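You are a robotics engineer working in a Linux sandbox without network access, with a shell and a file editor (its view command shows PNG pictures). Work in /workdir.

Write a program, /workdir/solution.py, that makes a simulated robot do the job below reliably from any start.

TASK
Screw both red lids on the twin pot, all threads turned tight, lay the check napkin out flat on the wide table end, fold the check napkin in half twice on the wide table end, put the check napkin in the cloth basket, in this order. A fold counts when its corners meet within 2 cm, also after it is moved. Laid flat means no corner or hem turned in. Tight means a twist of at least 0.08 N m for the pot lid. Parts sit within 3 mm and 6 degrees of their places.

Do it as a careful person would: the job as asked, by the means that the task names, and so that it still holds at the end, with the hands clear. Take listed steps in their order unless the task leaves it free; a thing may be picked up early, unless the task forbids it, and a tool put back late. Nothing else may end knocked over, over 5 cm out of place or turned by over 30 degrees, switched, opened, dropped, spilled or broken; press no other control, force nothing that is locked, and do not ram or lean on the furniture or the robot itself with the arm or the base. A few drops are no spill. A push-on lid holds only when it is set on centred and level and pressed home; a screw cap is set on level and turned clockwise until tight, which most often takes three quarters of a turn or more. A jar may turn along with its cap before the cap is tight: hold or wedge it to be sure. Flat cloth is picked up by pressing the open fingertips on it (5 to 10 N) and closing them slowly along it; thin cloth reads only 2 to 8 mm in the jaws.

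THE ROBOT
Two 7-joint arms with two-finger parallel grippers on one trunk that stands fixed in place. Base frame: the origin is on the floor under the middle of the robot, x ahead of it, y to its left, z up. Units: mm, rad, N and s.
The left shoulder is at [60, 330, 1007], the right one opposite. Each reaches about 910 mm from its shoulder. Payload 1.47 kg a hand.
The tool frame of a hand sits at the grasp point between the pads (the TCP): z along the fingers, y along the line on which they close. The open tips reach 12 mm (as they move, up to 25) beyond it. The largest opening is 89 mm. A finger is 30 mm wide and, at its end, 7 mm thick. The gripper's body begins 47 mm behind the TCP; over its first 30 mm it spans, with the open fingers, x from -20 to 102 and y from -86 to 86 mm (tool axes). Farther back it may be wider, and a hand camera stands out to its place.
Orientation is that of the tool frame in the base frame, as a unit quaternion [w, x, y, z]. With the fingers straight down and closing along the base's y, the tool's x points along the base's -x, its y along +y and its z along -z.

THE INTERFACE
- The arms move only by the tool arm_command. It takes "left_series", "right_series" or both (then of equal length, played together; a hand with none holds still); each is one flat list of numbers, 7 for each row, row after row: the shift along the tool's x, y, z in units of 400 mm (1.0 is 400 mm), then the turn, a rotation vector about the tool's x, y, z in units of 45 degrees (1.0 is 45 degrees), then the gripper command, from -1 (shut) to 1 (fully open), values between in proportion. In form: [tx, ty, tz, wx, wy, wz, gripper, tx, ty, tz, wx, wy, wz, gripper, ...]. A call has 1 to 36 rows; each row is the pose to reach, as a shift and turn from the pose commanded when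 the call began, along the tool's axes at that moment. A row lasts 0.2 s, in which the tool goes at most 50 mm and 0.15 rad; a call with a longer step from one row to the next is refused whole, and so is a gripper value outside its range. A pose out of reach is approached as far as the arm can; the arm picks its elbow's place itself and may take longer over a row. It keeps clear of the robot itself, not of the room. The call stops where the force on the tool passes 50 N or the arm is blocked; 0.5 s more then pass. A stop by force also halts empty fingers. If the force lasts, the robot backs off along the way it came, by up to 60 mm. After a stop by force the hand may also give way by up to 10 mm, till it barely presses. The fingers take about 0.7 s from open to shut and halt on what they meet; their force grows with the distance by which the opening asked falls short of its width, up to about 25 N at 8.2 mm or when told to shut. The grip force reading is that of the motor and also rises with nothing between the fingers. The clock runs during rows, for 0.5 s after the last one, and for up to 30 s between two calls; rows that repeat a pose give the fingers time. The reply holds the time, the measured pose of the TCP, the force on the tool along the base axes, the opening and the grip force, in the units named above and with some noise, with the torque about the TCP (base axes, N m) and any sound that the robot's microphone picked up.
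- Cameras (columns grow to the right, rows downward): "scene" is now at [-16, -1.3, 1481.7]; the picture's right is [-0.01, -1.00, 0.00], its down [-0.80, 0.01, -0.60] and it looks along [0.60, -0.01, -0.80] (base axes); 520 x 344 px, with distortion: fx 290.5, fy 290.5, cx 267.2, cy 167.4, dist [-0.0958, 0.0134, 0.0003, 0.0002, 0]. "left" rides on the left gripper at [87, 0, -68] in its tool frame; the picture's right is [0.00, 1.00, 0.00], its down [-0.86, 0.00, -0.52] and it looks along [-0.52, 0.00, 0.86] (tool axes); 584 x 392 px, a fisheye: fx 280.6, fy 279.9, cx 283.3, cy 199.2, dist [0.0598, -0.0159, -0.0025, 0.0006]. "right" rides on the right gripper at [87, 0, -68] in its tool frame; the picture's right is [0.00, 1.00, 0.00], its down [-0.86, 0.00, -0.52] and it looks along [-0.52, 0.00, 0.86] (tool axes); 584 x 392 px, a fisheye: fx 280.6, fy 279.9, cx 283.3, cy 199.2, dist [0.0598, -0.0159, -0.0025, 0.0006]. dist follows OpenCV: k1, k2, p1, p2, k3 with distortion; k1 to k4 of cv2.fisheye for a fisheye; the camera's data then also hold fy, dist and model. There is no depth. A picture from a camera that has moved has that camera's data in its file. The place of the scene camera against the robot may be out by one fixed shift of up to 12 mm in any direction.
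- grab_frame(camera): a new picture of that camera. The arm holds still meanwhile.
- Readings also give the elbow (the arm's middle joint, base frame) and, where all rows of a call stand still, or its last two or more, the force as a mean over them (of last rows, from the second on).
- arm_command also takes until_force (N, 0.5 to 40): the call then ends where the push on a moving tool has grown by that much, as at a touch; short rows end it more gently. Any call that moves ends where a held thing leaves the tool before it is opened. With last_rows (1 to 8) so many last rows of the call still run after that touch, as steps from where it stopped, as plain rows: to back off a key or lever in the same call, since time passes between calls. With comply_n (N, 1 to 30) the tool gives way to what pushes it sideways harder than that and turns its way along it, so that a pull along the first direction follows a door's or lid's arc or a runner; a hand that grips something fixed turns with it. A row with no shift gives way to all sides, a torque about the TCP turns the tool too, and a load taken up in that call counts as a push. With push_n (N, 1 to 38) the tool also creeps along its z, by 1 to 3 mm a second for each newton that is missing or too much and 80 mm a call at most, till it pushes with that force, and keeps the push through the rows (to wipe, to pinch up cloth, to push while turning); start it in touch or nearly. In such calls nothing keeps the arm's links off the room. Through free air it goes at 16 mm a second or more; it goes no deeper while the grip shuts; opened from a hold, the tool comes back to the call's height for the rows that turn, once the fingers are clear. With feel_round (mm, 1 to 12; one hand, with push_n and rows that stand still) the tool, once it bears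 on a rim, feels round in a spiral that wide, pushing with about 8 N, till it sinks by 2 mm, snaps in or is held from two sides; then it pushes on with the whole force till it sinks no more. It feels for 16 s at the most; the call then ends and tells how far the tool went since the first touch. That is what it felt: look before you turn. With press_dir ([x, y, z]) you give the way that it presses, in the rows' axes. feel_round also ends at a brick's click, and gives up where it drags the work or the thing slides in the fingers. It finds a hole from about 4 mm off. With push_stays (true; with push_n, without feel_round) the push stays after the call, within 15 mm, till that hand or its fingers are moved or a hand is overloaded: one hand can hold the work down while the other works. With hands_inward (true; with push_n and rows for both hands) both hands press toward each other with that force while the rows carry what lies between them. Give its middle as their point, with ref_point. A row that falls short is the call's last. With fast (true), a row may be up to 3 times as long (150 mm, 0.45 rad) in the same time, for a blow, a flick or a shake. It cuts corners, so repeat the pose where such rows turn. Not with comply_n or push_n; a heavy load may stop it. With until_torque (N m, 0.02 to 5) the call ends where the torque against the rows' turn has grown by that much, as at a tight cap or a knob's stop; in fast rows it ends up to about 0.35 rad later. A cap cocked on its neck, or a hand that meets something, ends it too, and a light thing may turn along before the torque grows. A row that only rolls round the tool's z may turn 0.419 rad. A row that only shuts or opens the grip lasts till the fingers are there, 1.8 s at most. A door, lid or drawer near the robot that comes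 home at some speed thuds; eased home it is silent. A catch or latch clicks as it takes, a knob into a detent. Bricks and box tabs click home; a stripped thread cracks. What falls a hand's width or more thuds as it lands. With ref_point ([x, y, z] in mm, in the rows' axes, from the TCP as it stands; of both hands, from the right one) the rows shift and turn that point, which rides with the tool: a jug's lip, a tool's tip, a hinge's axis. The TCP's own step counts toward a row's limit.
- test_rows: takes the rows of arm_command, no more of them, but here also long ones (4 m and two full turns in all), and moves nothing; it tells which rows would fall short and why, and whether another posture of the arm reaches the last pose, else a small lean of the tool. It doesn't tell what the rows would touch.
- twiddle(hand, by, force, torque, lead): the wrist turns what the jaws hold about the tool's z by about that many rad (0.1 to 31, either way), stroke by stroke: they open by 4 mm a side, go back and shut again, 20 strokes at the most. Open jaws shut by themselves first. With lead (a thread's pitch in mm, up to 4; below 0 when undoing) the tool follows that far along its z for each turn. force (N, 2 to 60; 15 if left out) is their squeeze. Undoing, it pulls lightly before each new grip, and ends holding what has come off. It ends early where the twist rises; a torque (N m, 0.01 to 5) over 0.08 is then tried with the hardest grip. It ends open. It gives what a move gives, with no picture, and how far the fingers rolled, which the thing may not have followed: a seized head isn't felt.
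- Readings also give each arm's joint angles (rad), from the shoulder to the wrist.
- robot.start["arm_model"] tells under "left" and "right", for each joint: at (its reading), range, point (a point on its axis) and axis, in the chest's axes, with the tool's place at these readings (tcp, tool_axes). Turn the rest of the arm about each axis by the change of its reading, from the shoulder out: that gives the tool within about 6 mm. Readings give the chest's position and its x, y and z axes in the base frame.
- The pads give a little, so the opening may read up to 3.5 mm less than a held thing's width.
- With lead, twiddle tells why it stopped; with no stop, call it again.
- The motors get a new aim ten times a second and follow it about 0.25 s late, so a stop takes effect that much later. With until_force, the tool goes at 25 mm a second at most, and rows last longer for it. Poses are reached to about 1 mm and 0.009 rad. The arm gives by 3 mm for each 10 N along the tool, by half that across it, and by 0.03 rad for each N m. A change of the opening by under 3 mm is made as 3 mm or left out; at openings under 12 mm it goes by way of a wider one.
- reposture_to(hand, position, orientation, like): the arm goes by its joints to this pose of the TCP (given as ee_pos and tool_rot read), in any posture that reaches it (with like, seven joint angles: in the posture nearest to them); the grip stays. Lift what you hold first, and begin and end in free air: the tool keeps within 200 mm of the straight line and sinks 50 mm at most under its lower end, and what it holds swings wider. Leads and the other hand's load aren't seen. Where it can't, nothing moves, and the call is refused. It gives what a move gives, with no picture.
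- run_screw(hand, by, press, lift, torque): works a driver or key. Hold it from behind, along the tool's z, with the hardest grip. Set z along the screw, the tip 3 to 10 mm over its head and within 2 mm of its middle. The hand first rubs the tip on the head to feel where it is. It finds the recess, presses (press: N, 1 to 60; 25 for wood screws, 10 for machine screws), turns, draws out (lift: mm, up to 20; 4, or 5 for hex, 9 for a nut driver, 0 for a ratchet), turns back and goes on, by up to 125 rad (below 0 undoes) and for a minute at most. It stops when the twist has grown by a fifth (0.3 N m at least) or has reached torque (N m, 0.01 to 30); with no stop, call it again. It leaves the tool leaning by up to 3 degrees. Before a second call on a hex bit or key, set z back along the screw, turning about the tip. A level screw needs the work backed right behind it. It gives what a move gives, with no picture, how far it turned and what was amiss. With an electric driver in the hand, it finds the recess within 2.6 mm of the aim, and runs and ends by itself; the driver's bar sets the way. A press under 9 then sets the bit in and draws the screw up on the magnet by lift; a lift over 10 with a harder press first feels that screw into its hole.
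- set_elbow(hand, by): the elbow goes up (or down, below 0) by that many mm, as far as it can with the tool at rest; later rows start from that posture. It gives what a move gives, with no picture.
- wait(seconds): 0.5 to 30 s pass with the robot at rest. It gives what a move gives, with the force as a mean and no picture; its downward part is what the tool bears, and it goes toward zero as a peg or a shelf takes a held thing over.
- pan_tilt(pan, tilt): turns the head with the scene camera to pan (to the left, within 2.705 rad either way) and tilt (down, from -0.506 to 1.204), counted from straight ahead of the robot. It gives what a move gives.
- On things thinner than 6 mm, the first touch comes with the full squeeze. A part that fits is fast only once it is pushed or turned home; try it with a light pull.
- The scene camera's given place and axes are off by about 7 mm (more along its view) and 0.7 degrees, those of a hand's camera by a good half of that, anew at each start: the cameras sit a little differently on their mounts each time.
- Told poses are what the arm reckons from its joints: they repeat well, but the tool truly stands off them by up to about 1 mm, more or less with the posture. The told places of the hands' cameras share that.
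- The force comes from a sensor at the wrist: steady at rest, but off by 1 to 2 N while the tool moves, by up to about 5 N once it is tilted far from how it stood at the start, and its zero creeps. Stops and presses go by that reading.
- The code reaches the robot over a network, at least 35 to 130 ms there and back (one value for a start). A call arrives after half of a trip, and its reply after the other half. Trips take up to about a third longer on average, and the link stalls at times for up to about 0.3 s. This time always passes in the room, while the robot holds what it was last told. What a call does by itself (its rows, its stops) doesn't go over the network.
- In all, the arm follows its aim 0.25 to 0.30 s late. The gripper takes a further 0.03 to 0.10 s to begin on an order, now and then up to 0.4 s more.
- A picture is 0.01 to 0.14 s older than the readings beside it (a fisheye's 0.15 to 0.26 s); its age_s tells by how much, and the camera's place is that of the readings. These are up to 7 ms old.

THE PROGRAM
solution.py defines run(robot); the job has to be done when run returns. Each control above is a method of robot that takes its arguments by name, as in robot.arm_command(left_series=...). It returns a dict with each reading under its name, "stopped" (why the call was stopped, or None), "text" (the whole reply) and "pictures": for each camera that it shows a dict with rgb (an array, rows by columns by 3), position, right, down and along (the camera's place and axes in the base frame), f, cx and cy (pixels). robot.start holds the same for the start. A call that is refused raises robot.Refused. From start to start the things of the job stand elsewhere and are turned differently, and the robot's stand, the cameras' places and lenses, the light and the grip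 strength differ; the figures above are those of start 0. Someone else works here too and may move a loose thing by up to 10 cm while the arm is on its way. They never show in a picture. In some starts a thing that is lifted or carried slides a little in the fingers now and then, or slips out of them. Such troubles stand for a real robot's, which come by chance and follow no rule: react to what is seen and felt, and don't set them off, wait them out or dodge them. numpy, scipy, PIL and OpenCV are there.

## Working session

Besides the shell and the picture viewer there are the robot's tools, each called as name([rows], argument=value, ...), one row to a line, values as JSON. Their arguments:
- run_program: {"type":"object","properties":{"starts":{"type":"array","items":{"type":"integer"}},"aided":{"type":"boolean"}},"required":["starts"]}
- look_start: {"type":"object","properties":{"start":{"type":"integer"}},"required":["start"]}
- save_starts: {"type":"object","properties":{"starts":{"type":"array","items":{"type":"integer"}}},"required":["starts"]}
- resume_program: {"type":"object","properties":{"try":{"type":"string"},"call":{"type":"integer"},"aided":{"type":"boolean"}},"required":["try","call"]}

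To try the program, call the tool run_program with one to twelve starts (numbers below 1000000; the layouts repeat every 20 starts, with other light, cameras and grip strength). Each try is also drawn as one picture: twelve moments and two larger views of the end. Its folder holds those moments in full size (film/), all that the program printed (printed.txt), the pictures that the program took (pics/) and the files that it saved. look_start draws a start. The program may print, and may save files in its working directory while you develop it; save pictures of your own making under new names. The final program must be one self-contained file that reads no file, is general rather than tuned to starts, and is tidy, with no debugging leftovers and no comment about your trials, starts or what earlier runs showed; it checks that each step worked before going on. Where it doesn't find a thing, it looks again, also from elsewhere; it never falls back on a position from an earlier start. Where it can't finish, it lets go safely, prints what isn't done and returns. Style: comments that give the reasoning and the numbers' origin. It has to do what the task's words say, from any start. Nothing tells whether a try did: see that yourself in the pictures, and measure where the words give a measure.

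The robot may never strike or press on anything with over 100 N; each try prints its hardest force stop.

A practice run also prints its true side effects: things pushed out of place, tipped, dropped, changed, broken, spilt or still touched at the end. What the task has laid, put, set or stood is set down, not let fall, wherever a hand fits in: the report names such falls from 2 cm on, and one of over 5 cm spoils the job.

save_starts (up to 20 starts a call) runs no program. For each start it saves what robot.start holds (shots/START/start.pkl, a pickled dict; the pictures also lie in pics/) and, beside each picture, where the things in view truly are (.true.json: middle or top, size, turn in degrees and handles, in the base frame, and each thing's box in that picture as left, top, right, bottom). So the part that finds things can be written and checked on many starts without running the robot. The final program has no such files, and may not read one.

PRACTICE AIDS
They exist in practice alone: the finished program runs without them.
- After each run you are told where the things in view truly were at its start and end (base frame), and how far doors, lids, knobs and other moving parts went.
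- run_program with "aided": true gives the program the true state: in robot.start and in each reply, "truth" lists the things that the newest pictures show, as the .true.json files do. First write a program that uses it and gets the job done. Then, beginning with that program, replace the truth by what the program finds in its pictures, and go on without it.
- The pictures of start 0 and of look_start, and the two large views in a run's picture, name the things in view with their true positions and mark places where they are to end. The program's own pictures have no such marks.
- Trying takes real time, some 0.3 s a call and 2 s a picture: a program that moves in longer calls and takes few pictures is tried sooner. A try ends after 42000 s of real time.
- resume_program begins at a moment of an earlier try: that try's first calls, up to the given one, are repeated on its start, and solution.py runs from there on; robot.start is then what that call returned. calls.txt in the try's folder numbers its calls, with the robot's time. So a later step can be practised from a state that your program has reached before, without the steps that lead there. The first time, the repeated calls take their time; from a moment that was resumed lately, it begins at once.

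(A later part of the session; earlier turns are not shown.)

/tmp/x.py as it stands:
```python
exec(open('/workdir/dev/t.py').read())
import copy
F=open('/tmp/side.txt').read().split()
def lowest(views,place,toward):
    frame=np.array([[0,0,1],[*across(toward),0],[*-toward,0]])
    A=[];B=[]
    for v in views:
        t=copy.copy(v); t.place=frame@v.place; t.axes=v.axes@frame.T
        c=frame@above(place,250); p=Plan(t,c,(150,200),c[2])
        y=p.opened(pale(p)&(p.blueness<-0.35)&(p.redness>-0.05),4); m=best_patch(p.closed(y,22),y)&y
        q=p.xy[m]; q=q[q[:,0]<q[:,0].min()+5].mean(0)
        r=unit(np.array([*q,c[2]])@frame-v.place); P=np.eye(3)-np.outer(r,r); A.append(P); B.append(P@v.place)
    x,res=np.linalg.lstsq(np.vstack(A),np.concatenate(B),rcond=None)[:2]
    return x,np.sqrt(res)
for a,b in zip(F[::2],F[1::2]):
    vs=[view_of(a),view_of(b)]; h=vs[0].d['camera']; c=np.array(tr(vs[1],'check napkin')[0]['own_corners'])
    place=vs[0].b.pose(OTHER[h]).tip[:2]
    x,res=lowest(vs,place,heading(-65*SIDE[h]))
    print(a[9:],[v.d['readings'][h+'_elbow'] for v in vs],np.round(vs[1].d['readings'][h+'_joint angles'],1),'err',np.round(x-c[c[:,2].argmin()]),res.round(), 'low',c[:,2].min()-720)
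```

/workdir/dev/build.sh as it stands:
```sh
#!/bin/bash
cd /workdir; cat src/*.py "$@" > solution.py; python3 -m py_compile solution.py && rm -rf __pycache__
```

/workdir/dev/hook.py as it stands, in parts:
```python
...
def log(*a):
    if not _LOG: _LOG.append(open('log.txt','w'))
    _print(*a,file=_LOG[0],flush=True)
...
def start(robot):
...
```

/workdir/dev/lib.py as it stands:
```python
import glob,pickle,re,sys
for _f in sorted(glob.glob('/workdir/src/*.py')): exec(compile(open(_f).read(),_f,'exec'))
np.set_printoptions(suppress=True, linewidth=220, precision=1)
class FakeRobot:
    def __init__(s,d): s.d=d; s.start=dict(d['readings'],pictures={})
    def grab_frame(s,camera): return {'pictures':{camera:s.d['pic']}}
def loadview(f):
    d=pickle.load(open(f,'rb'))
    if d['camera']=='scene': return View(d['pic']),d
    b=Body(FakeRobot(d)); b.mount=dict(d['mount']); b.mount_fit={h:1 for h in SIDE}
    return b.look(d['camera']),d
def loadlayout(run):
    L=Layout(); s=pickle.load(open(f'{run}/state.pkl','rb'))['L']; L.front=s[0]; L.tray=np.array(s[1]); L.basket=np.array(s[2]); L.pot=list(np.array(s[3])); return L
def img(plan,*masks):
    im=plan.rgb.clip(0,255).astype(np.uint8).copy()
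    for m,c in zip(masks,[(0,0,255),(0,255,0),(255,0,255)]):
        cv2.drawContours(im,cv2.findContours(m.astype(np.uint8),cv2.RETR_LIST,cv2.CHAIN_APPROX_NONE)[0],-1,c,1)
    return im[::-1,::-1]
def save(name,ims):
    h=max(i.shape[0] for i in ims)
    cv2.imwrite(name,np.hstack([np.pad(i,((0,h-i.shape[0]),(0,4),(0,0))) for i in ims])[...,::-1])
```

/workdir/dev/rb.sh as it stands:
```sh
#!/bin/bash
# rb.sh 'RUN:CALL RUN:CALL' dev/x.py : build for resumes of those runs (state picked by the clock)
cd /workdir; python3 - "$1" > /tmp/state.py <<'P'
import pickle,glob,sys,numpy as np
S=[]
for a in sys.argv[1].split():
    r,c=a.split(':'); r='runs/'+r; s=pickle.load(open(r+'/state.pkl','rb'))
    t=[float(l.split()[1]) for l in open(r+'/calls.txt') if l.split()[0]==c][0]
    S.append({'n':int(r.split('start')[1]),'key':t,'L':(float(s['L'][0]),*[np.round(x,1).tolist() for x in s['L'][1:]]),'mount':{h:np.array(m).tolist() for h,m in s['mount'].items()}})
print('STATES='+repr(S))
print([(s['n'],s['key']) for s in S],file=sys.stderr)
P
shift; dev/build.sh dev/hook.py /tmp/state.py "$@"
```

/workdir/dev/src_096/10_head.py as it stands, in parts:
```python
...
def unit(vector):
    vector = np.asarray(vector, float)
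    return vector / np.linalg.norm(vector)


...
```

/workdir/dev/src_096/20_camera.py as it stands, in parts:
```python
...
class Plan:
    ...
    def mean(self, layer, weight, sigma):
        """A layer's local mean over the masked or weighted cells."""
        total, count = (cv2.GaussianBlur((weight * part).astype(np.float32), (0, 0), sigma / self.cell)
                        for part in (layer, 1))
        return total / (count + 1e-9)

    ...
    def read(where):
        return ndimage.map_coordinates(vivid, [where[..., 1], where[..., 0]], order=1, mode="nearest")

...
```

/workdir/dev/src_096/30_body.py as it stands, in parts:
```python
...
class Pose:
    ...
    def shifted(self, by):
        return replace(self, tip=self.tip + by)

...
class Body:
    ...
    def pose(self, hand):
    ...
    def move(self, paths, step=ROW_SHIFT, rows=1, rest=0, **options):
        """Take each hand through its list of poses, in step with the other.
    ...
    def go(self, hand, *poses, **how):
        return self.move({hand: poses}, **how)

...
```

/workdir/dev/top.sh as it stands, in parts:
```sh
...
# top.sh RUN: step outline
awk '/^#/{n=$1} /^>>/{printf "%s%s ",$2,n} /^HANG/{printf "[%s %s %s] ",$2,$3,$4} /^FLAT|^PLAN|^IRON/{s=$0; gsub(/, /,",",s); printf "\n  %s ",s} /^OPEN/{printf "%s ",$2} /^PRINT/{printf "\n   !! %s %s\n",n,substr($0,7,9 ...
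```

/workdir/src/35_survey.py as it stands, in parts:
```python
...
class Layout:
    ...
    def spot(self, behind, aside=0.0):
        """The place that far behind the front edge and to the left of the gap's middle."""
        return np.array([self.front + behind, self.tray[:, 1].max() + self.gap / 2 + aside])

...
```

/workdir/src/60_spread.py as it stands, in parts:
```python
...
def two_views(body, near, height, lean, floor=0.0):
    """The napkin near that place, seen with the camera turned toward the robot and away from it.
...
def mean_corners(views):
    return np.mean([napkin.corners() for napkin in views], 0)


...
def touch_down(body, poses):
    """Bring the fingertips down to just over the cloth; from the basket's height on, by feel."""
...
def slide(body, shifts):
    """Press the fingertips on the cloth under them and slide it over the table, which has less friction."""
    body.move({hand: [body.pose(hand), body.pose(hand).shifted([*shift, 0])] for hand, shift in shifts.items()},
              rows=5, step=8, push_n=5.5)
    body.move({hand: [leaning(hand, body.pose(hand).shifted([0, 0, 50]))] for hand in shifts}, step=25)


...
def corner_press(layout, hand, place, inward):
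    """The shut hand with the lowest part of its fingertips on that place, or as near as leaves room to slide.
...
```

View /tmp/c3.png

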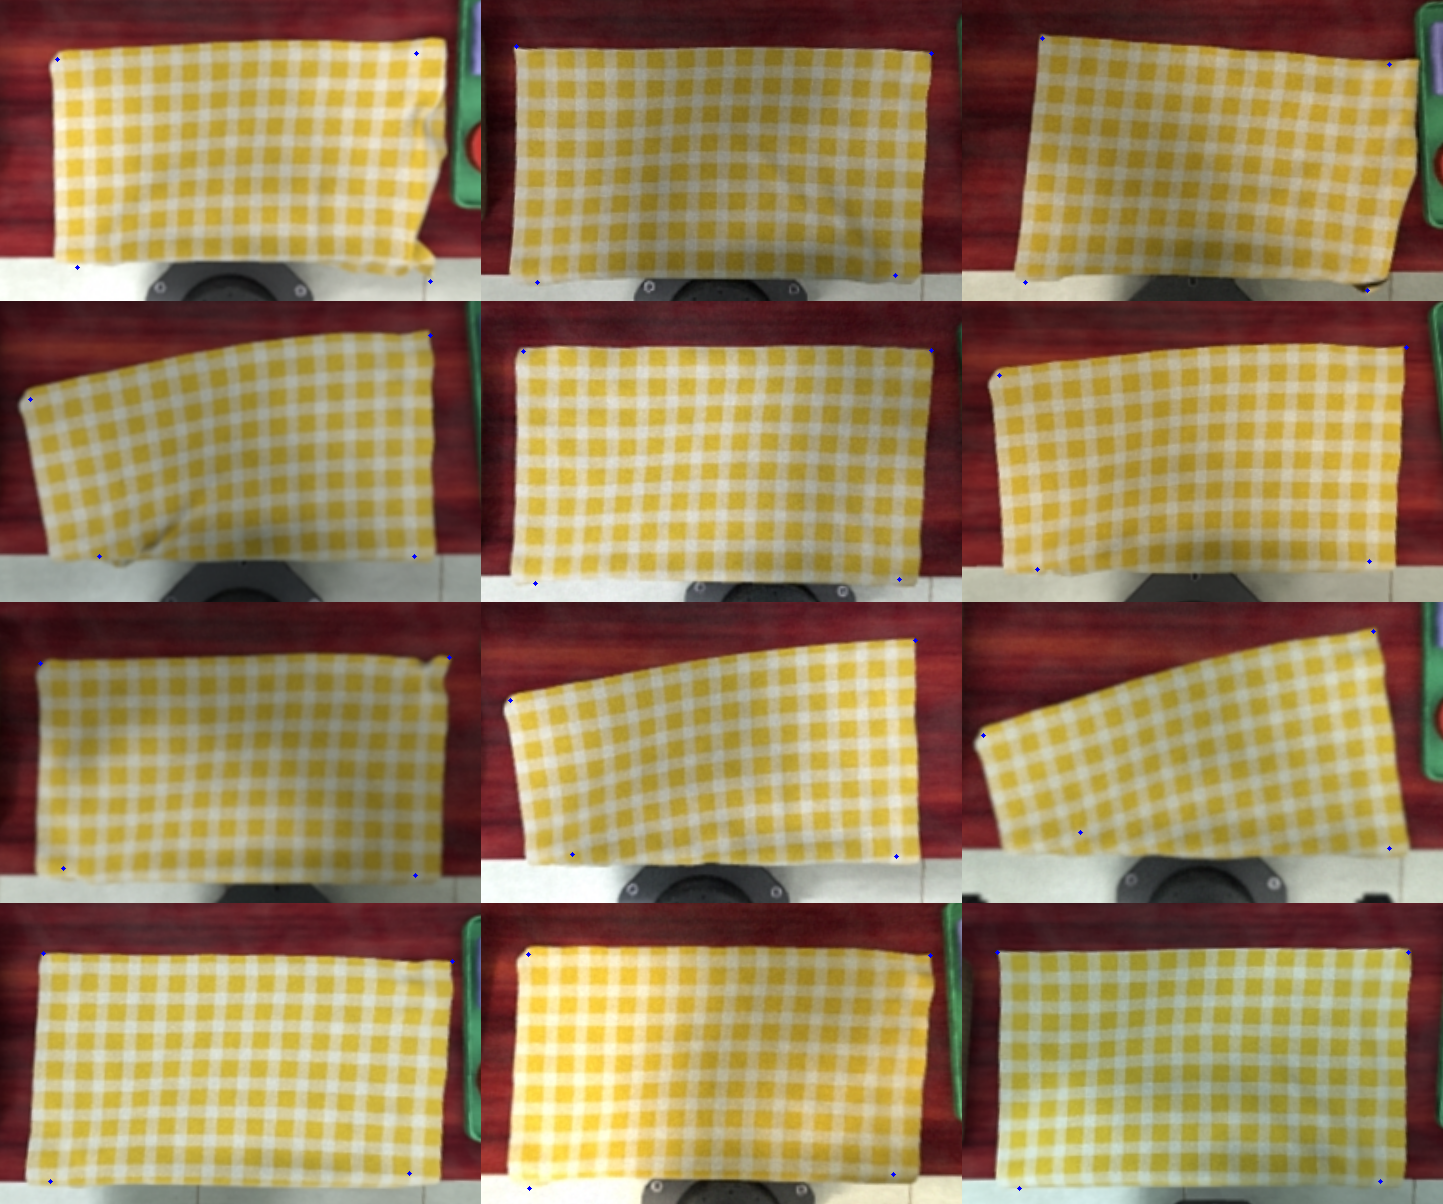

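```bash
cd /workdir && for s in 175 179 180 182 176; do echo == $s; awk '/>> lay_back/{f=1} f{print} /SEEN/{if(f)exit}' runs/098_start$s/log.txt | sed -E 's/ j=\[[^]]*\]//g; s/ tz[-0-9.]+//g' | cut -c1-330; grep HANG runs/098_start$s/log.txt; done
```

```text
== 175
>> lay_back
#45 t=123.0 L[747,224,278] y90 l[10,0] e0.4 op1.6 F[0.2,0.0,0.0] R[747,-142,278] y79 l[14,0] e0.5 op2.4 F[0.0,0.5,0.0]     | [[744,244,1016],[738,-160,983],[749,-161,764],[730,232,820]] top1043 o0.12
#46 t=127.9 L[423,222,21] y90 l[0,0] e2.3 op1.6 F[0.0,-0.1,0.5] R[424,-143,19] y79 l[0,0] e1.5 op2.4 F[0.0,0.2,0.0]     | [[423,242,759],[411,-161,727],[655,-164,721],[587,240,721]] top786 o0.77
#47 t=129.2 L[423,222,21] y90 l[0,0] e0.3 op46.4 F[0.3,0.0,0.3] R[424,-143,20] y79 l[0,0] e0.8 op46.0 F[-0.1,0.2,-0.3]     | [[400,200,624],[414,-166,676],[650,-162,721],[586,239,721]] top731 o0.76
#48 t=130.4 L[414,223,81] y90 l[0,0] e1.2 op46.4 F[0.1,-0.1,0.3] R[414,-143,80] y79 l[0,0] e0.3 op46.0 F[-0.2,0.0,0.0]     | [[401,200,624],[414,-166,676],[650,-162,721],[586,239,721]] top731 o0.75
#49 t=134.9 R[497,41,302] y180 l[20,0] e0.7 op88.8 F[-0.1,0.2,0.1] L[350,440,240] y180 l[0,0] e0.5 op88.8 F[0.1,0.0,0.2]     | [[401,200,624],[415,-166,676],[650,-162,721],[586,239,721]] top731 o0.75
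#50 pic right
gap 478 [432.  38.]
SEEN [[440, 221], [440, -163], [668, -163], [599, 247]] sides [384, 228, 415, 161] gaps [2, 0, 17, 9] area 0.688
HANG 457  l:c0@27 r:c2@25
HANG 372  l:c0@27 r:c1@25
== 179
>> lay_back
#81 t=204.6 L[692,167,278] y90 l[4,0] e1.1 op2.1 F[-0.1,-0.2,-0.2] R[693,-199,278] y79 l[2,0] e0.9 op2.1 F[-0.2,-0.1,0.4]     | [[690,181,1036],[682,-218,985],[685,-222,762],[657,181,816]] top1039 o0.15
#82 t=209.4 L[370,168,20] y90 l[0,0] e0.7 op2.1 F[0.2,-0.6,0.3] R[369,-200,21] y78 l[0,0] e1.6 op2.1 F[-0.1,0.0,0.1]     | [[371,182,777],[358,-219,728],[601,-219,721],[536,189,721]] top781 o0.77
#83 t=210.7 L[370,168,20] y90 l[0,0] e0.3 op45.9 F[0.1,-0.3,0.2] R[369,-200,22] y78 l[0,0] e0.1 op45.9 F[-0.1,-0.2,0.1]     | [[345,158,627],[363,-221,669],[596,-217,721],[536,189,721]] top728 o0.74
#84 t=212.0 L[360,169,80] y90 l[0,0] e0.7 op45.9 F[0.0,-0.2,0.0] R[359,-200,81] y78 l[0,0] e0.5 op45.9 F[-0.1,-0.2,0.1]     | [[357,158,625],[365,-221,668],[596,-217,721],[536,189,721]] top728 o0.74
#85 t=216.4 R[443,-15,302] y180 l[20,0] e0.9 op88.8 F[-0.3,0.4,-0.4] L[351,440,239] y180 l[0,0] e1.0 op86.4 F[0.0,-0.3,0.0]     | [[356,158,625],[365,-221,668],[596,-217,721],[536,189,721]] top728 o0.74
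#86 pic right
gap 518 [380. -19.]
SEEN [[388, 172], [388, -220], [606, -214], [543, 192]] sides [391, 218, 411, 156] gaps [0, 0, 11, 7] area 0.669
HANG 438  l:c0@29 r:c2@23
HANG 401  l:c0@45 r:c2@68
HANG 465  l:c0@45 r:c2@29
HANG 374  l:c0@40 r:c1@25
== 180
>> lay_back
#49 t=135.8 L[697,207,279] y90 l[2,0] e0.9 op1.9 F[0.2,0.2,-0.3] R[697,-164,278] y80 l[4,0] e0.3 op1.9 F[-0.2,-0.1,0.1]     | [[697,226,1012],[686,-182,985],[656,-164,771],[641,212,861]] top1042 o0.18
#50 t=140.8 L[373,206,20] y90 l[0,0] e1.5 op1.9 F[0.4,0.5,-0.2] R[374,-164,20] y80 l[0,0] e1.1 op1.9 F[0.1,-0.2,-0.1]     | [[373,224,753],[362,-182,727],[602,-166,721],[501,230,721]] top784 o0.71
#51 t=142.1 L[373,206,21] y90 l[0,0] e0.4 op45.5 F[0.3,0.5,0.0] R[374,-164,20] y80 l[0,0] e0.1 op46.2 F[0.1,-0.1,0.1]     | [[375,169,585],[367,-199,675],[597,-162,721],[493,229,721]] top730 o0.68
#52 t=143.4 L[363,207,81] y90 l[0,0] e0.8 op45.5 F[0.2,0.4,0.1] R[364,-164,80] y80 l[0,0] e0.3 op46.2 F[-0.1,-0.4,0.0]     | [[372,168,585],[368,-199,675],[597,-162,721],[493,229,721]] top730 o0.68
#53 t=147.9 R[445,21,302] y180 l[20,0] e1.0 op88.8 F[0.1,-0.2,-0.1] L[352,440,239] y180 l[0,0] e2.3 op88.4 F[0.1,0.5,-0.3]     | [[365,169,585],[368,-199,675],[597,-162,721],[493,229,721]] top730 o0.68
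#54 pic right
gap 468 [382.  21.]
SEEN [[390, 208], [390, -194], [611, -163], [503, 237]] sides [402, 223, 415, 116] gaps [0, 0, 14, 9] area 0.612
HANG 455  l:c0@25 r:c2@25
HANG 377  l:c0@23 r:c1@24
== 182
>> lay_back
#53 t=135.8 L[643,250,277] y90 l[0,0] e0.6 op1.7 F[0.0,-0.2,-0.2] R[643,-124,277] y87 l[0,0] e0.9 op2.0 F[-0.2,0.1,-0.6]     | [[643,268,1014],[634,-143,984],[631,-158,766],[622,239,763]] top1024 o0.11
#54 t=140.7 L[319,250,22] y90 l[0,0] e2.3 op1.7 F[0.1,-0.1,0.1] R[320,-124,20] y87 l[0,0] e0.3 op2.0 F[-0.1,0.2,-0.4]     | [[320,267,758],[311,-142,728],[550,-158,721],[549,245,721]] top768 o0.88
#55 t=141.8 L[319,250,22] y90 l[0,0] e0.4 op46.5 F[0.1,-0.1,0.1] R[320,-124,20] y87 l[0,0] e0.2 op45.9 F[0.1,-0.2,-0.5]     | [[299,259,687],[312,-140,677],[548,-158,721],[549,245,721]] top730 o0.85
#56 t=143.0 L[309,251,82] y90 l[0,0] e0.4 op46.5 F[0.2,-0.1,-0.1] R[310,-123,80] y87 l[0,0] e0.7 op45.9 F[0.1,0.1,-0.6]     | [[303,259,685],[318,-140,676],[548,-158,721],[549,245,721]] top730 o0.85
#57 t=147.2 R[392,63,302] y180 l[20,0] e0.5 op88.8 F[0.0,0.2,-0.6] L[350,439,241] y180 l[0,0] e0.9 op88.8 F[0.0,-0.2,0.0]     | [[303,259,685],[316,-140,676],[548,-158,721],[549,245,721]] top730 o0.85
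#58 pic right
gap 472 [330.  63.]
SEEN [[338, 264], [338, -143], [553, -160], [555, 252]] sides [408, 216, 412, 217] gaps [0, 0, 10, 7] area 0.793
HANG 458  l:c0@29 r:c2@26
HANG 380  l:c0@23 r:c1@24
== 176
>> lay_back
#64 t=164.9 L[646,320,277] y90 l[0,0] e1.4 op1.6 F[0.0,-0.1,0.1] R[645,-51,279] y90 l[2,0] e0.8 op2.0 F[0.5,-0.3,-0.4]     | [[661,325,763],[677,-76,770],[640,-68,988],[646,340,1019]] top1027 o0.12
#65 t=169.8 L[322,321,21] y90 l[0,0] e0.9 op1.6 F[-0.1,0.6,0.2] R[322,-49,20] y90 l[0,0] e1.3 op2.0 F[0.5,-0.4,-0.3]     | [[554,330,721],[553,-78,723],[316,-67,729],[322,341,763]] top771 o0.88
#66 t=171.0 L[322,321,21] y90 l[0,0] e0.1 op45.6 F[0.0,0.1,0.3] R[322,-49,20] y90 l[0,0] e0.7 op46.4 F[0.8,0.0,-0.1]     | [[553,330,721],[553,-78,723],[321,-63,681],[317,336,683]] top726 o0.84
#67 t=172.4 L[312,321,81] y90 l[0,0] e0.4 op45.6 F[0.0,0.1,0.1] R[312,-49,80] y90 l[0,0] e0.7 op46.4 F[0.7,-0.4,-0.4]     | [[553,330,721],[553,-78,723],[314,-63,682],[308,335,685]] top726 o0.84
#68 t=176.6 R[394,135,303] y180 l[20,0] e0.4 op88.8 F[0.5,-0.4,-0.5] L[351,441,239] y180 l[0,0] e1.7 op88.8 F[0.0,-0.1,0.0]     | [[553,330,721],[553,-78,723],[313,-63,682],[309,335,684]] top726 o0.84
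#69 pic right
gap 484 [330. 133.]
SEEN [[338, 338], [338, -64], [557, -80], [555, 334]] sides [402, 220, 414, 217] gaps [0, 0, 7, 5] area 0.8
HANG 466  l:c0@29 r:c2@23
HANG 373  l:c0@21 r:c1@22
HANG 457  l:c3@30 r:c1@22
HANG 378  l:c3@29 r:c2@21
```

```bash
cd /workdir && cat dev/cv4.py; python3 dev/cv4.py 098_start177:0:3 098_start177:1:3 098_start182:0:3 098_start182:1:3 098_start175:0:3 098_start175:1:3 098_start179:0:3 098_start179:1:3; for s in 172 174 176 178 179 180 181; do echo == $s; grep -E "^(FLAT|IRON)" runs/098_start$s/log.txt | cut -c1-170; done
```

```text
exec(open('/workdir/dev/lib.py').read())
rows=[]
for s in sys.argv[1:]:
    s,nth,ks=s.split(':'); run=f'runs/{s}'; L=open(run+'/log.txt').read().split('\n')
    i=[k for k,l in enumerate(L) if l.startswith('FLAT')][int(nth)]
    pics=[(int(l.split()[0][1:]),l.split()[2],k) for k,l in enumerate(L) if ' pic ' in l]
    for k in ks:
      ims=[]
      for n,cam,_ in [p for p in pics if p[2]<i][-2:]:
        v,d=loadview(f'{run}/v{n:03d}_{cam}.pkl')
        t=[t for t in d['readings']['truth'] if t['name']=='check napkin'][0]; own=np.array(t['own_corners']); c=own[int(k)]
        P=Plan(v,c[:2]+10*np.sign(own.mean(0)-c)[:2],45,cell=0.4); im=P.rgb.clip(0,255).astype(np.uint8).copy()
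        j=P.index(v.onto(c,722)); cv2.circle(im,(int(j[1]),int(j[0])),2,(0,0,255),-1)
        ims.append(im[::-1,::-1])
      rows.append(np.hstack(ims))
while len(rows)%2: rows.append(rows[0]*0)
cv2.imwrite('/tmp/c3.png',np.vstack([np.hstack(rows[i:i+2]) for i in range(0,len(rows),2)])[...,::-1])
== 172
FLAT blunt [9, 12, 12, 25] over [9, 15, 12, 22] shear 9.5 c0:in4z2 c1:in15z21 c2:in24z1 c3:in8z1 off[-2.  5.] tskew 2
IRON {'l': 'down', 'r': 'flat'} [3, 1] 9.5
FLAT blunt [11, 11, 14, 13] over [9, 14, 16, 14] shear 1.2 c0:in5z1 c1:in10z17 c2:in24z1 c3:in12z5 off[-2.  4.] tskew -11
== 174
FLAT blunt [9, 12, 9, 12] over [12, 11, 8, 9] shear 5.7 c0:in4z1 c1:in-1z1 c2:in2z1 c3:in1z7 off[-1. -1.] tskew 1
IRON {'l': 'flat', 'r': 'flat'} [3, 1] 5.7
FLAT blunt [19, 11, 12, 12] over [11, 11, 9, 11] shear 0.7 c0:in3z1 c1:in-1z1 c2:in0z1 c3:in2z7 off[0. 0.] tskew -4
IRON {'l': 'down', 'r': 'flat'} [0, 2] 0
FLAT blunt [19, 9, 12, 11] over [12, 11, 9, 11] shear 3.5 c0:in2z1 c1:in-1z1 c2:in-0z1 c3:in1z7 off[-1. -0.] tskew 2
IRON {'l': 'flat', 'r': 'flat'} [3, 1] 3.5
FLAT blunt [12, 11, 11, 14] over [12, 11, 9, 11] shear 0.5 c0:in1z1 c1:in-1z1 c2:in-1z1 c3:in1z8 off[-1.  0.] tskew -2
== 176
FLAT blunt [14, 15, 14, 15] over [14, 12, 12, 14] shear 13.2 c3:in4z6 c2:in-2z2 c1:in3z2 c0:in0z1 off[-0. -0.] tskew 10
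IRON {'l': 'flat', 'r': 'flat'} [3, 1] 13.2
FLAT blunt [12, 15, 14, 15] over [14, 12, 12, 14] shear -6.3 c3:in3z6 c2:in-1z1 c1:in0z4 c0:in1z1 off[0. 0.] tskew -11
IRON {'l': 'flat', 'r': 'flat'} [0, 2] 6.3
FLAT blunt [12, 15, 14, 15] over [15, 11, 12, 14] shear 1.4 c3:in3z6 c2:in-1z1 c1:in1z1 c0:in1z1 off[2. 0.] tskew 0
== 178
FLAT blunt [11, 11, 11, 19] over [11, 12, 9, 19] shear 12.7 c0:in2z1 c1:in5z10 c2:in4z6 c3:in0z1 off[-1.  0.] tskew 13
IRON {'l': 'up', 'r': 'flat'} [3, 1] 12.7
FLAT blunt [12, 11, 9, 18] over [9, 11, 9, 18] shear -9.4 c0:in-0z1 c1:in3z7 c2:in1z5 c3:in2z1 off[-1.  0.] tskew -12
IRON {'l': 'flat', 'r': 'flat'} [0, 2] 9.4
FLAT blunt [12, 11, 11, 19] over [11, 9, 8, 18] shear 0.7 c0:in-0z1 c1:in3z7 c2:in2z5 c3:in1z1 off[-1. -0.] tskew 4
IRON {'l': 'down', 'r': 'flat'} [3, 1] 0.7
FLAT blunt [11, 9, 9, 18] over [12, 11, 9, 18] shear -3.1 c0:in-0z1 c1:in4z8 c2:in1z5 c3:in0z1 off[-1.  0.] tskew -3
IRON {'l': 'flat', 'r': 'flat'} [0, 2] 3.1
FLAT blunt [9, 12, 9, 19] over [11, 11, 9, 16] shear -0.8 c0:in1z1 c1:in3z8 c2:in2z5 c3:in0z1 off[-0.  1.] tskew -0
== 179
FLAT blunt [9, 11, 9, 25] over [9, 12, 11, 24] shear 11.4 c0:in2z1 c1:in0z7 c2:in-4z1 c3:in7z1 off[-3. -0.] tskew 24
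IRON {'l': 'down', 'r': 'flat'} [3, 1] 11.4
FLAT blunt [11, 11, 12, 15] over [9, 11, 9, 14] shear -1.6 c0:in-0z1 c1:in2z9 c2:in-3z1 c3:in8z1 off[-0. -0.] tskew 10
== 180
FLAT blunt [11, 12, 12, 26] over [13, 15, 9, 25] shear 8.8 c0:in3z1 c1:in-1z6 c2:in-3z2 c3:in15z1 off[-2.  3.] tskew 23
IRON {'l': 'down', 'r': 'flat'} [3, 1] 8.8
FLAT blunt [12, 11, 12, 15] over [14, 12, 9, 14] shear 7.2 c0:in3z1 c1:in-0z7 c2:in-3z1 c3:in2z1 off[-3.  3.] tskew 8
IRON {'l': 'flat', 'r': 'flat'} [3, 1] 7.2
FLAT blunt [12, 11, 12, 14] over [12, 12, 9, 14] shear -1.7 c0:in2z1 c1:in1z7 c2:in-3z1 c3:in2z1 off[-2.  2.] tskew -3
== 181
FLAT blunt [12, 11, 12, 16] over [14, 11, 9, 14] shear 8.0 c0:in5z1 c1:in-3z6 c2:in1z1 c3:in-0z1 off[1. 0.] tskew 6
IRON {'l': 'flat', 'r': 'flat'} [3, 1] 8.0
FLAT blunt [9, 11, 11, 18] over [12, 12, 9, 16] shear 1.9 c0:in5z1 c1:in-1z7 c2:in1z1 c3:in-0z1 off[1. 1.] tskew -4
IRON {'l': 'down', 'r': 'flat'} [3, 1] 1.9
FLAT blunt [11, 11, 11, 14] over [12, 11, 11, 14] shear -0.2 c0:in5z1 c1:in-1z7 c2:in1z1 c3:in-0z1 off[2. 0.] tskew -6
```

View /tmp/c3.png

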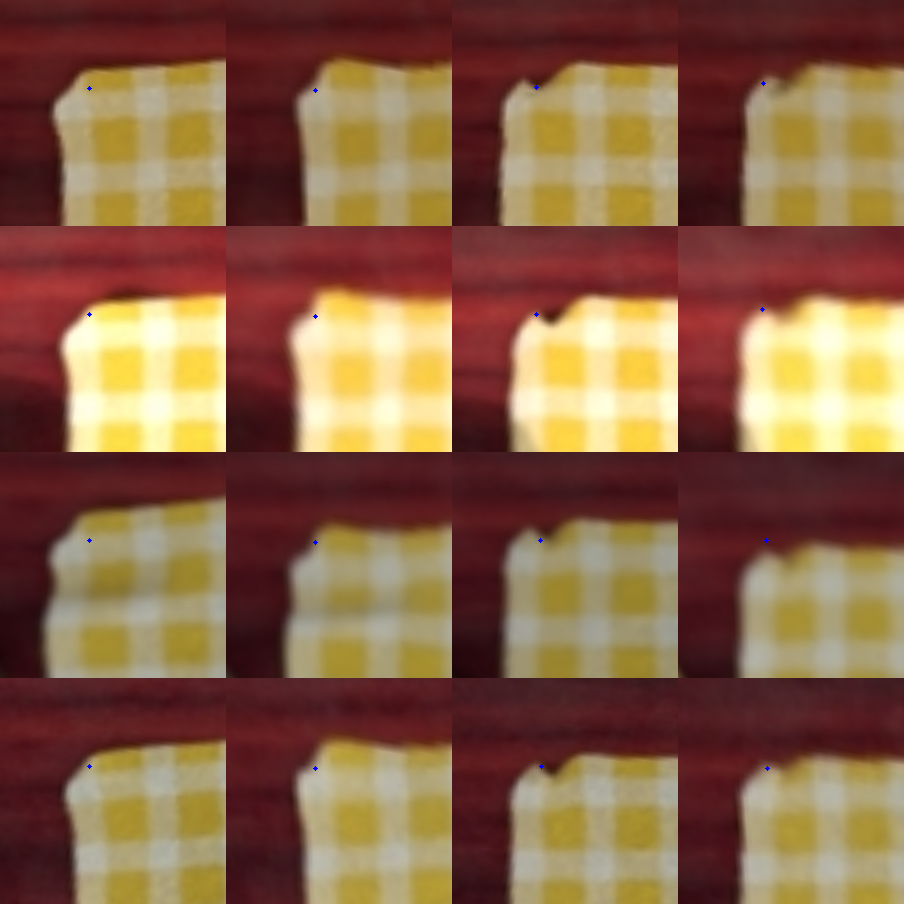

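```bash
cd /workdir && sed -n 50,58p runs/098_start177/calls.txt | cut -c1-150; grep -n -E "^#5[0-9] " runs/098_start177/log.txt | cut -c1-90; sed -n 66,72p runs/098_start182/calls.txt | cut -c1-120;  grep -n -E "^#(6[5-9]|7[01]) " runs/098_start182/log.txt | cut -c1-90
cat > dev/q21.py <<'E'
import os
def variant(names):
    n=int(open('/tmp/variant').read()) if os.path.exists('/tmp/variant') else 0
    open('/tmp/variant','w').write(str(n+1)); log('VARIANT',names[n%len(names)]); return names[n%len(names)]
def run(robot):
    b,L=start(robot); v=variant(['T','Y','X'])
    c=mean_corners(two_views(b,L.spot(160),410,0))
    i3,i1=unit(np.sign(c.mean(0)-c[3])),unit(np.sign(c.mean(0)-c[1]))
    R=corner_press(L,'right',c[1]+32*i1,i1)
    P=corner_press(L,'left',c[3]+7*i3,i3)
    way={'T':i3,'Y':np.array([-0.2,-1.2]),'X':np.array([-1.2,-0.2])}[v]
    touch_down(b,{'left':P.shifted([0,0,5]),'right':R})
    b.go('right',b.pose('right'),rows=5,push_n=5.5)
    r=b.pose('right')
    b.move({'left':[P.shifted([*d*way,h]) for d,h in ((9,7.5),(13,3))],'right':[r.shifted([*d*way,0]) for d in (9,13)]},rows=3)
    slide(b,{'left':-13*way-4*i3,'right':-13*way-4*i1})
    two_views(b,L.spot(160),410,0)
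E
rm -f /tmp/variant; dev/rb.sh '098_start177:54 098_start182:68' dev/q21.py
```

```text
50 122.9 s grab_frame
51 124.9 s arm_command
52 125.0 s grab_frame
53 130.9 s arm_command
54 131.0 s grab_frame
55 138.2 s arm_command
56 140.4 s arm_command
57 142.3 s arm_command
58 144.9 s arm_command
68:#50 pic right
72:#51 t=124.9 R[603,10,307] y180 l[6,4] e1.0 op88.8 F[0.0,-0.2,0.1] tz0.01 j=[0.6,0.5,-0.
73:#52 pic right
74:#53 t=130.9 R[533,45,317] y350 l[0,0] e0.8 op88.8 F[-0.1,-0.6,0.2] tz0.01 j=[0.4,0.5,0.
75:#54 pic right
79:#55 t=138.2 L[719,225,48] y135 l[0,0] e2.2 op0.0 F[-0.4,0.0,-0.2] tz0.0 j=[0.3,0.9,-0.2
80:#56 t=140.4 L[720.0,226.4,10.4] y135 l[0,0] e0.3 op0.0 F[0.0,0.1,-0.1] tz-0.01 j=[0.3,1
81:#57 t=142.3 L[710.4,216.9,3.5] y135 l[0,0] e0.6 op0.0 F[-0.1,0.2,0.3] tz0.01 j=[0.3,0.9
82:#58 t=144.9 L[723.4,229.6,0.9] y135 l[0,0] e3.3 op0.0 F[-1.3,-1.2,5.9] tz0.0 j=[0.3,1.0
83:#59 t=146.1 L[722,231,47] y135 l[0,0] e4.9 op0.0 F[-0.5,-0.3,0.3] tz0.0 j=[0.3,0.9,-0.2
66 164.0 s grab_frame
67 169.6 s arm_command
68 169.7 s grab_frame
69 174.6 s arm_command
70 176.8 s arm_command
71 178.6 s arm_command
72 181.2 s arm_command
86:#65 t=163.9 L[544,69,319] y180 l[0,0] e2.4 op88.8 F[0.1,0.1,0.1] tz-0.01 j=[0.2,0.3,0.3
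87:#66 pic left
88:#67 t=169.6 L[434,59,317] y10 l[0,0] e0.4 op88.8 F[-0.1,0.0,0.1] tz0.0 j=[0.1,-0.1,0.5,
89:#68 pic left
93:#69 t=174.6 L[619,265,49] y135 l[0,0] e1.1 op0.0 F[-0.1,0.0,0.3] tz0.0 j=[0.0,0.5,0.1,1
94:#70 t=176.8 L[619.8,263.8,10.1] y135 l[0,0] e0.7 op0.0 F[0.0,0.0,0.0] tz0.01 j=[0.0,0.6
95:#71 t=178.6 L[609.5,254.2,2.9] y135 l[0,0] e0.8 op0.0 F[0.0,0.1,0.3] tz0.0 j=[0.0,0.6,0[(177, 131.0), (182, 169.7)]
```

resume_program(try="098_start177", call=54, aided=true)

```text
start 177: the program ran to its end; ended at 169 s after 14 calls; force stops 0; side effects: none; picture: runs/099_start177/film.png
truly, at the start (base frame, mm): twin pot middle [642.0, -302.0, 759.0], turned -83.0 degrees; pot lid middle [533.0, -270.0, 731.0], turned -83.0 degrees; pot lid middle [544.0, -360.0, 731.0], turned -83.0 degrees; check napkin middle [631.0, 20.0, 739.0], its own corners [[568.0, 74.0, 724.0], [610.0, -60.0, 731.0], [583.0, -90.0, 738.0], [675.0, 94.0, 721.0]], 30% lying open; wide table end top [615.0, 0.0, 720.0], turned 90.0 degrees; cloth basket top [578.0, 404.0, 724.0], turned -100.0 degrees; dish cloth middle [531.0, -601.0, 723.0], its own corners [[594.0, -657.0, 721.0], [595.0, -650.0, 723.0], [592.0, -650.0, 724.0], [589.0, -655.0, 725.0]], 27% lying open; cloth basket middle [578.0, 404.0, 737.0], turned -100.0 degrees; food container middle [710.0, -590.0, 746.0], turned 94.0 degrees
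truly, at the end (base frame, mm): twin pot middle [642.0, -302.0, 759.0], turned -83.0 degrees; pot lid middle [533.0, -270.0, 731.0], turned -83.0 degrees; pot lid middle [544.0, -360.0, 731.0], turned -83.0 degrees; check napkin middle [588.0, 37.0, 721.0], its own corners [[454.0, 249.0, 721.0], [444.0, -162.0, 727.0], [719.0, -176.0, 721.0], [728.0, 230.0, 723.0]], 100% lying open; wide table end top [615.0, 0.0, 720.0], turned 90.0 degrees; cloth basket top [578.0, 404.0, 724.0], turned -100.0 degrees; cloth basket middle [578.0, 404.0, 737.0], turned -100.0 degrees
```

resume_program(try="098_start177", call=54, aided=true)

```text
start 177: the program ran to its end; ended at 170 s after 14 calls; force stops 0; side effects: none; picture: runs/100_start177/film.png
truly, at the start (base frame, mm): twin pot middle [642.0, -302.0, 759.0], turned -83.0 degrees; pot lid middle [533.0, -270.0, 731.0], turned -83.0 degrees; pot lid middle [544.0, -360.0, 731.0], turned -83.0 degrees; check napkin middle [631.0, 20.0, 739.0], its own corners [[568.0, 74.0, 724.0], [610.0, -60.0, 731.0], [583.0, -90.0, 738.0], [675.0, 94.0, 721.0]], 30% lying open; wide table end top [615.0, 0.0, 720.0], turned 90.0 degrees; cloth basket top [578.0, 404.0, 724.0], turned -100.0 degrees; dish cloth middle [531.0, -601.0, 723.0], its own corners [[594.0, -657.0, 721.0], [595.0, -650.0, 723.0], [592.0, -650.0, 724.0], [589.0, -655.0, 725.0]], 27% lying open; cloth basket middle [578.0, 404.0, 737.0], turned -100.0 degrees; food container middle [710.0, -590.0, 746.0], turned 94.0 degrees
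truly, at the end (base frame, mm): twin pot middle [642.0, -302.0, 759.0], turned -83.0 degrees; pot lid middle [533.0, -270.0, 731.0], turned -83.0 degrees; pot lid middle [544.0, -360.0, 731.0], turned -83.0 degrees; check napkin middle [588.0, 38.0, 721.0], its own corners [[452.0, 248.0, 721.0], [445.0, -162.0, 727.0], [721.0, -173.0, 721.0], [725.0, 233.0, 723.0]], 100% lying open; wide table end top [615.0, 0.0, 720.0], turned 90.0 degrees; cloth basket top [578.0, 404.0, 724.0], turned -100.0 degrees; cloth basket middle [578.0, 404.0, 737.0], turned -100.0 degrees
```

resume_program(try="098_start177", call=54, aided=true)

```text
start 177: the program ran to its end; ended at 169 s after 14 calls; force stops 0; side effects: none; picture: runs/101_start177/film.png
truly, at the start (base frame, mm): twin pot middle [642.0, -302.0, 759.0], turned -83.0 degrees; pot lid middle [533.0, -270.0, 731.0], turned -83.0 degrees; pot lid middle [544.0, -360.0, 731.0], turned -83.0 degrees; check napkin middle [631.0, 20.0, 739.0], its own corners [[568.0, 74.0, 724.0], [610.0, -60.0, 731.0], [583.0, -90.0, 738.0], [675.0, 94.0, 721.0]], 30% lying open; wide table end top [615.0, 0.0, 720.0], turned 90.0 degrees; cloth basket top [578.0, 404.0, 724.0], turned -100.0 degrees; dish cloth middle [531.0, -601.0, 723.0], its own corners [[594.0, -657.0, 721.0], [595.0, -650.0, 723.0], [592.0, -650.0, 724.0], [589.0, -655.0, 725.0]], 27% lying open; cloth basket middle [578.0, 404.0, 737.0], turned -100.0 degrees; food container middle [710.0, -590.0, 746.0], turned 94.0 degrees
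truly, at the end (base frame, mm): twin pot middle [642.0, -302.0, 759.0], turned -83.0 degrees; pot lid middle [533.0, -270.0, 731.0], turned -83.0 degrees; pot lid middle [544.0, -360.0, 731.0], turned -83.0 degrees; check napkin middle [586.0, 33.0, 721.0], its own corners [[457.0, 248.0, 721.0], [438.0, -160.0, 727.0], [709.0, -184.0, 721.0], [731.0, 230.0, 721.0]], 98% lying open; wide table end top [615.0, 0.0, 720.0], turned 90.0 degrees; cloth basket top [578.0, 404.0, 724.0], turned -100.0 degrees; cloth basket middle [578.0, 404.0, 737.0], turned -100.0 degrees
```

```bash
cd /workdir; for r in 099 100 101; do grep -E "^(VARIANT|FLAT)" runs/${r}_start177/log.txt; done; sed -E 's/ j=\[[^]]*\]//g; s/ tz[-0-9.]+//g' runs/099_start177/log.txt | sed -n 8,16p | cut -c1-300; python3 dev/cv4.py 099_start177:0:3 099_start177:1:3 100_start177:1:3 101_start177:1:3
```

```text
VARIANT T
FLAT blunt [9, 11, 9, 26] over [9, 12, 9, 25] shear 14.8 c0:in1z1 c1:in2z7 c2:in-0z1 c3:in7z1 off[-4.  0.] tskew 24
FLAT blunt [11, 12, 9, 14] over [9, 11, 8, 14] shear 5.5 c0:in1z1 c1:in2z7 c2:in0z1 c3:in7z3 off[-2. -1.] tskew 17
VARIANT Y
FLAT blunt [9, 11, 9, 26] over [9, 12, 9, 25] shear 14.8 c0:in1z1 c1:in2z7 c2:in-0z1 c3:in6z1 off[-4.  0.] tskew 24
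FLAT blunt [11, 11, 9, 14] over [9, 10, 8, 12] shear 5.1 c0:in1z1 c1:in3z7 c2:in-0z1 c3:in7z3 off[-3. -1.] tskew 15
VARIANT X
FLAT blunt [9, 12, 11, 26] over [9, 11, 9, 24] shear 14.9 c0:in1z1 c1:in2z7 c2:in-0z1 c3:in6z1 off[-5. -0.] tskew 24
FLAT blunt [9, 12, 9, 15] over [9, 12, 9, 14] shear 11.0 c0:in1z1 c1:in1z7 c2:in-0z1 c3:in-1z1 off[-3.  0.] tskew 12
#5 t=150.4 L[719,226,48] y135 l[0,0] e1.9 op0.0 F[-0.1,-0.1,0.2] R[472,-140,43] y135 l[0,0] e2.4 op0.0 F[0.4,-0.5,0.3]     | [[448,239,721],[443,-161,727],[718,-180,721],[715,228,721]] top730 o0.98
#6 t=152.7 L[719.6,227.3,10.4] y135 l[0,0] e0.6 op0.0 F[-0.2,0.1,0.1] R[470.2,-140.5,5.4] y135 l[0,0] e0.6 op0.0 F[0.1,-0.3,0.3]  {'until_force': 8}   | [[448,239,721],[443,-161,727],[718,-180,721],[715,228,721]] top730 o0.98
#7 t=154.3 R[471.5,-140.1,1.1] y135 l[0,0] e4.5 op0.0 F[-1.1,-0.2,6.0]  {'push_n': 5.5}   | [[448,239,721],[445,-160,730],[718,-180,721],[715,228,721]] top730 o0.98
#8 t=156.2 L[710.8,217.3,3.6] y135 l[0,0] e0.7 op0.0 F[-0.1,-0.1,0.1] R[463.5,-148.4,1.3] y135 l[0,0] e1.5 op0.0 F[0.7,0.8,4.5]     | [[448,239,721],[437,-169,730],[713,-186,721],[716,220,720]] top730 o0.98
#9 t=158.8 L[723.5,227.0,0.6] y135 l[0,0] e3.8 op0.0 F[-1.2,-1.0,5.4] R[468.6,-143.9,1.4] y135 l[0,0] e2.3 op0.0 F[-0.8,-1.0,3.8]  {'push_n': 5.5}   | [[454,249,721],[443,-164,730],[719,-177,721],[729,227,720]] top730 o1.0
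#10 t=159.9 L[723,229,47] y135 l[0,0] e4.1 op0.0 F[-0.2,0.1,0.3] R[468,-143,49] y135 l[0,0] e2.8 op0.0 F[-0.1,-0.4,0.0]     | [[454,249,721],[444,-162,727],[719,-176,721],[728,230,723]] top727 o1.0
#11 t=163.3 R[604,7,307] y180 l[7,4] e2.2 op88.8 F[0.3,-0.3,0.1] L[351,441,240] y180 l[0,0] e0.9 op88.8 F[-0.1,0.1,-0.4]     | [[454,249,721],[444,-162,727],[719,-176,721],[728,230,723]] top727 o1.0
#12 pic right
#13 t=169.3 R[533,38,317] y350 l[0,0] e0.5 op88.8 F[0.1,-0.4,0.2] L[351,441,240] y180 l[0,0] e1.0 op88.8 F[-0.4,0.3,-0.3]     | [[454,249,721],[444,-162,727],[719,-176,721],[728,230,723]] top727 o1.0
```

View /tmp/c3.png

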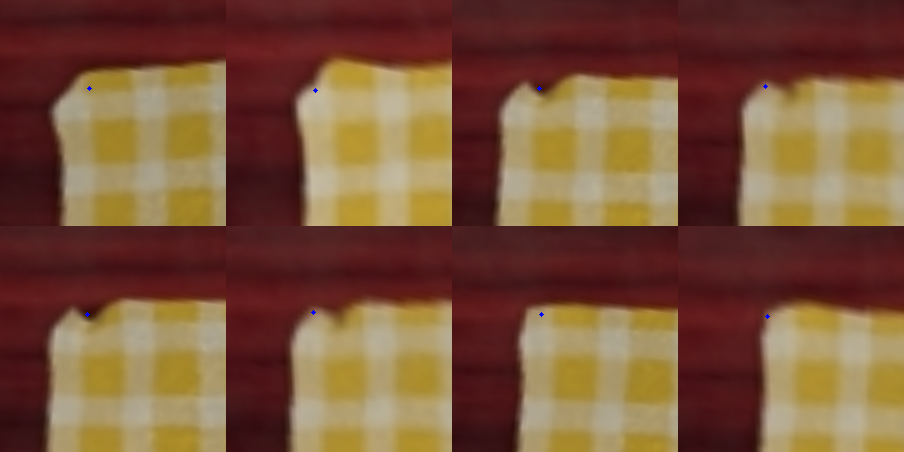

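```bash
cd /workdir && cat > dev/q21.py <<'E'
import os
def variant(names):
    n=int(open('/tmp/variant').read()) if os.path.exists('/tmp/variant') else 0
    open('/tmp/variant','w').write(str(n+1)); log('VARIANT',names[n%len(names)]); return names[n%len(names)]
def run(robot):
    b,L=start(robot); v=variant(['X0','X0','X0','XT'])
    c=mean_corners(two_views(b,L.spot(160),410,0))
    i3,i1=unit(np.sign(c.mean(0)-c[3])),unit(np.sign(c.mean(0)-c[1]))
    R=corner_press(L,'right',c[1]+32*i1,i1)
    P=corner_press(L,'left',c[3]+7*i3,i3)
    way=np.array([-1.2,-0.2]); T=v.endswith('T')
    touch_down(b,{'left':P.shifted([0,0,5]),'right':R})
    if T: b.go('right',b.pose('right'),rows=5,push_n=5.5)
    r=b.pose('right')
    b.move({'left':[P.shifted([*d*way,h]) for d,h in ((9,7.5),(13,3))],'right':[r.shifted([*T*d*way,0]) for d in (9,13)]},rows=3)
    slide(b,{'left':-(13 if T else 9)*way-6*i3,'right':-13*T*way-6*i1})
    two_views(b,L.spot(160),410,0)
E
grep -n -E "^(#(5[5-9]|6[0-3]) |FLAT)" runs/098_start175/log.txt | cut -c1-60; sed -n 59,63p runs/098_start175/calls.txt
```

```text
73:#55 t=150.1 R[497,38,304] y180 l[20,0] e1.5 op88.8 F[-0.1
74:#56 pic right
78:#57 t=152.3 R[608,25,308] y180 l[6,4] e0.4 op88.8 F[-0.4,
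79:#58 pic right
80:#59 t=158.3 R[536,59,317] y350 l[0,0] e0.5 op88.8 F[-0.1,
81:#60 pic right
82:#61 t=160.2 reposture right [0.223, 0.663, 0.84, 1.012, -
83:FLAT blunt [11, 12, 11, 25] over [9, 11, 11, 25] shear 12
86:#62 t=167.4 L[720,244,47] y135 l[0,0] e2.7 op0.0 F[0.3,-0
87:#63 t=169.7 L[721.4,244.0,11.1] y135 l[0,0] e1.0 op0.0 F[
95:FLAT blunt [9, 12, 11, 15] over [9, 12, 11, 14] shear -1.
59 158.3 s arm_command
60 158.4 s grab_frame
61 160.2 s reposture_to
62 167.4 s arm_command
63 169.7 s arm_command
```

```bash
cd /workdir && rm -f /tmp/variant; dev/rb.sh '098_start177:54 098_start182:68 098_start175:61' dev/q21.py
```

```text
[(177, 131.0), (182, 169.7), (175, 160.2)]
```

resume_program(try="098_start177", call=54, aided=true)

```text
start 177: the program ran to its end; ended at 168 s after 13 calls; force stops 0; side effects: none; picture: runs/102_start177/film.png
truly, at the start (base frame, mm): twin pot middle [642.0, -302.0, 759.0], turned -83.0 degrees; pot lid middle [533.0, -270.0, 731.0], turned -83.0 degrees; pot lid middle [544.0, -360.0, 731.0], turned -83.0 degrees; check napkin middle [631.0, 20.0, 739.0], its own corners [[568.0, 74.0, 724.0], [610.0, -60.0, 731.0], [583.0, -90.0, 738.0], [675.0, 94.0, 721.0]], 30% lying open; wide table end top [615.0, 0.0, 720.0], turned 90.0 degrees; cloth basket top [578.0, 404.0, 724.0], turned -100.0 degrees; dish cloth middle [531.0, -601.0, 723.0], its own corners [[594.0, -657.0, 721.0], [595.0, -650.0, 723.0], [592.0, -650.0, 724.0], [589.0, -655.0, 725.0]], 27% lying open; cloth basket middle [578.0, 404.0, 737.0], turned -100.0 degrees; food container middle [710.0, -590.0, 746.0], turned 94.0 degrees
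truly, at the end (base frame, mm): twin pot middle [642.0, -302.0, 759.0], turned -83.0 degrees; pot lid middle [533.0, -270.0, 731.0], turned -83.0 degrees; pot lid middle [544.0, -360.0, 731.0], turned -83.0 degrees; check napkin middle [585.0, 31.0, 721.0], its own corners [[448.0, 239.0, 721.0], [441.0, -164.0, 727.0], [717.0, -182.0, 721.0], [718.0, 232.0, 721.0]], 97% lying open; wide table end top [615.0, 0.0, 720.0], turned 90.0 degrees; cloth basket top [578.0, 404.0, 724.0], turned -100.0 degrees; cloth basket middle [578.0, 404.0, 737.0], turned -100.0 degrees
```

resume_program(try="098_start182", call=68, aided=true)

```text
start 182: the program ran to its end; ended at 203 s after 13 calls; force stops 0; side effects: none; picture: runs/103_start182/film.png
truly, at the start (base frame, mm): twin pot middle [538.0, -239.0, 759.0], turned -95.0 degrees; pot lid middle [438.0, -185.0, 731.0], turned -95.0 degrees; pot lid middle [429.0, -274.0, 731.0], turned -95.0 degrees; check napkin middle [531.0, 70.0, 739.0], its own corners [[468.0, 124.0, 724.0], [510.0, -10.0, 731.0], [483.0, -41.0, 738.0], [575.0, 144.0, 721.0]], 30% lying open; wide table end top [515.0, 50.0, 720.0], turned 90.0 degrees; cloth basket top [478.0, 393.0, 724.0], turned -101.0 degrees; cloth basket middle [478.0, 393.0, 737.0], turned -101.0 degrees; pastry brush middle [645.0, 590.0, 726.0], turned -94.0 degrees; pot tray middle [483.0, -234.0, 726.0], turned -95.0 degrees
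truly, at the end (base frame, mm): twin pot middle [551.0, -257.0, 759.0], turned -86.0 degrees; pot lid middle [443.0, -218.0, 731.0], turned -86.0 degrees; pot lid middle [449.0, -309.0, 731.0], turned -86.0 degrees; check napkin middle [492.0, 71.0, 721.0], its own corners [[360.0, 281.0, 721.0], [349.0, -131.0, 727.0], [623.0, -139.0, 721.0], [632.0, 266.0, 723.0]], 100% lying open; wide table end top [515.0, 50.0, 720.0], turned 90.0 degrees; cloth basket top [484.0, 431.0, 724.0], turned -100.0 degrees; dish cloth middle [431.0, -551.0, 723.0], its own corners [[494.0, -607.0, 721.0], [495.0, -600.0, 723.0], [492.0, -600.0, 724.0], [489.0, -605.0, 725.0]], 27% lying open; pot tray middle [496.0, -260.0, 726.0], turned -86.0 degrees; food container middle [610.0, -540.0, 746.0], turned 94.0 degrees
```

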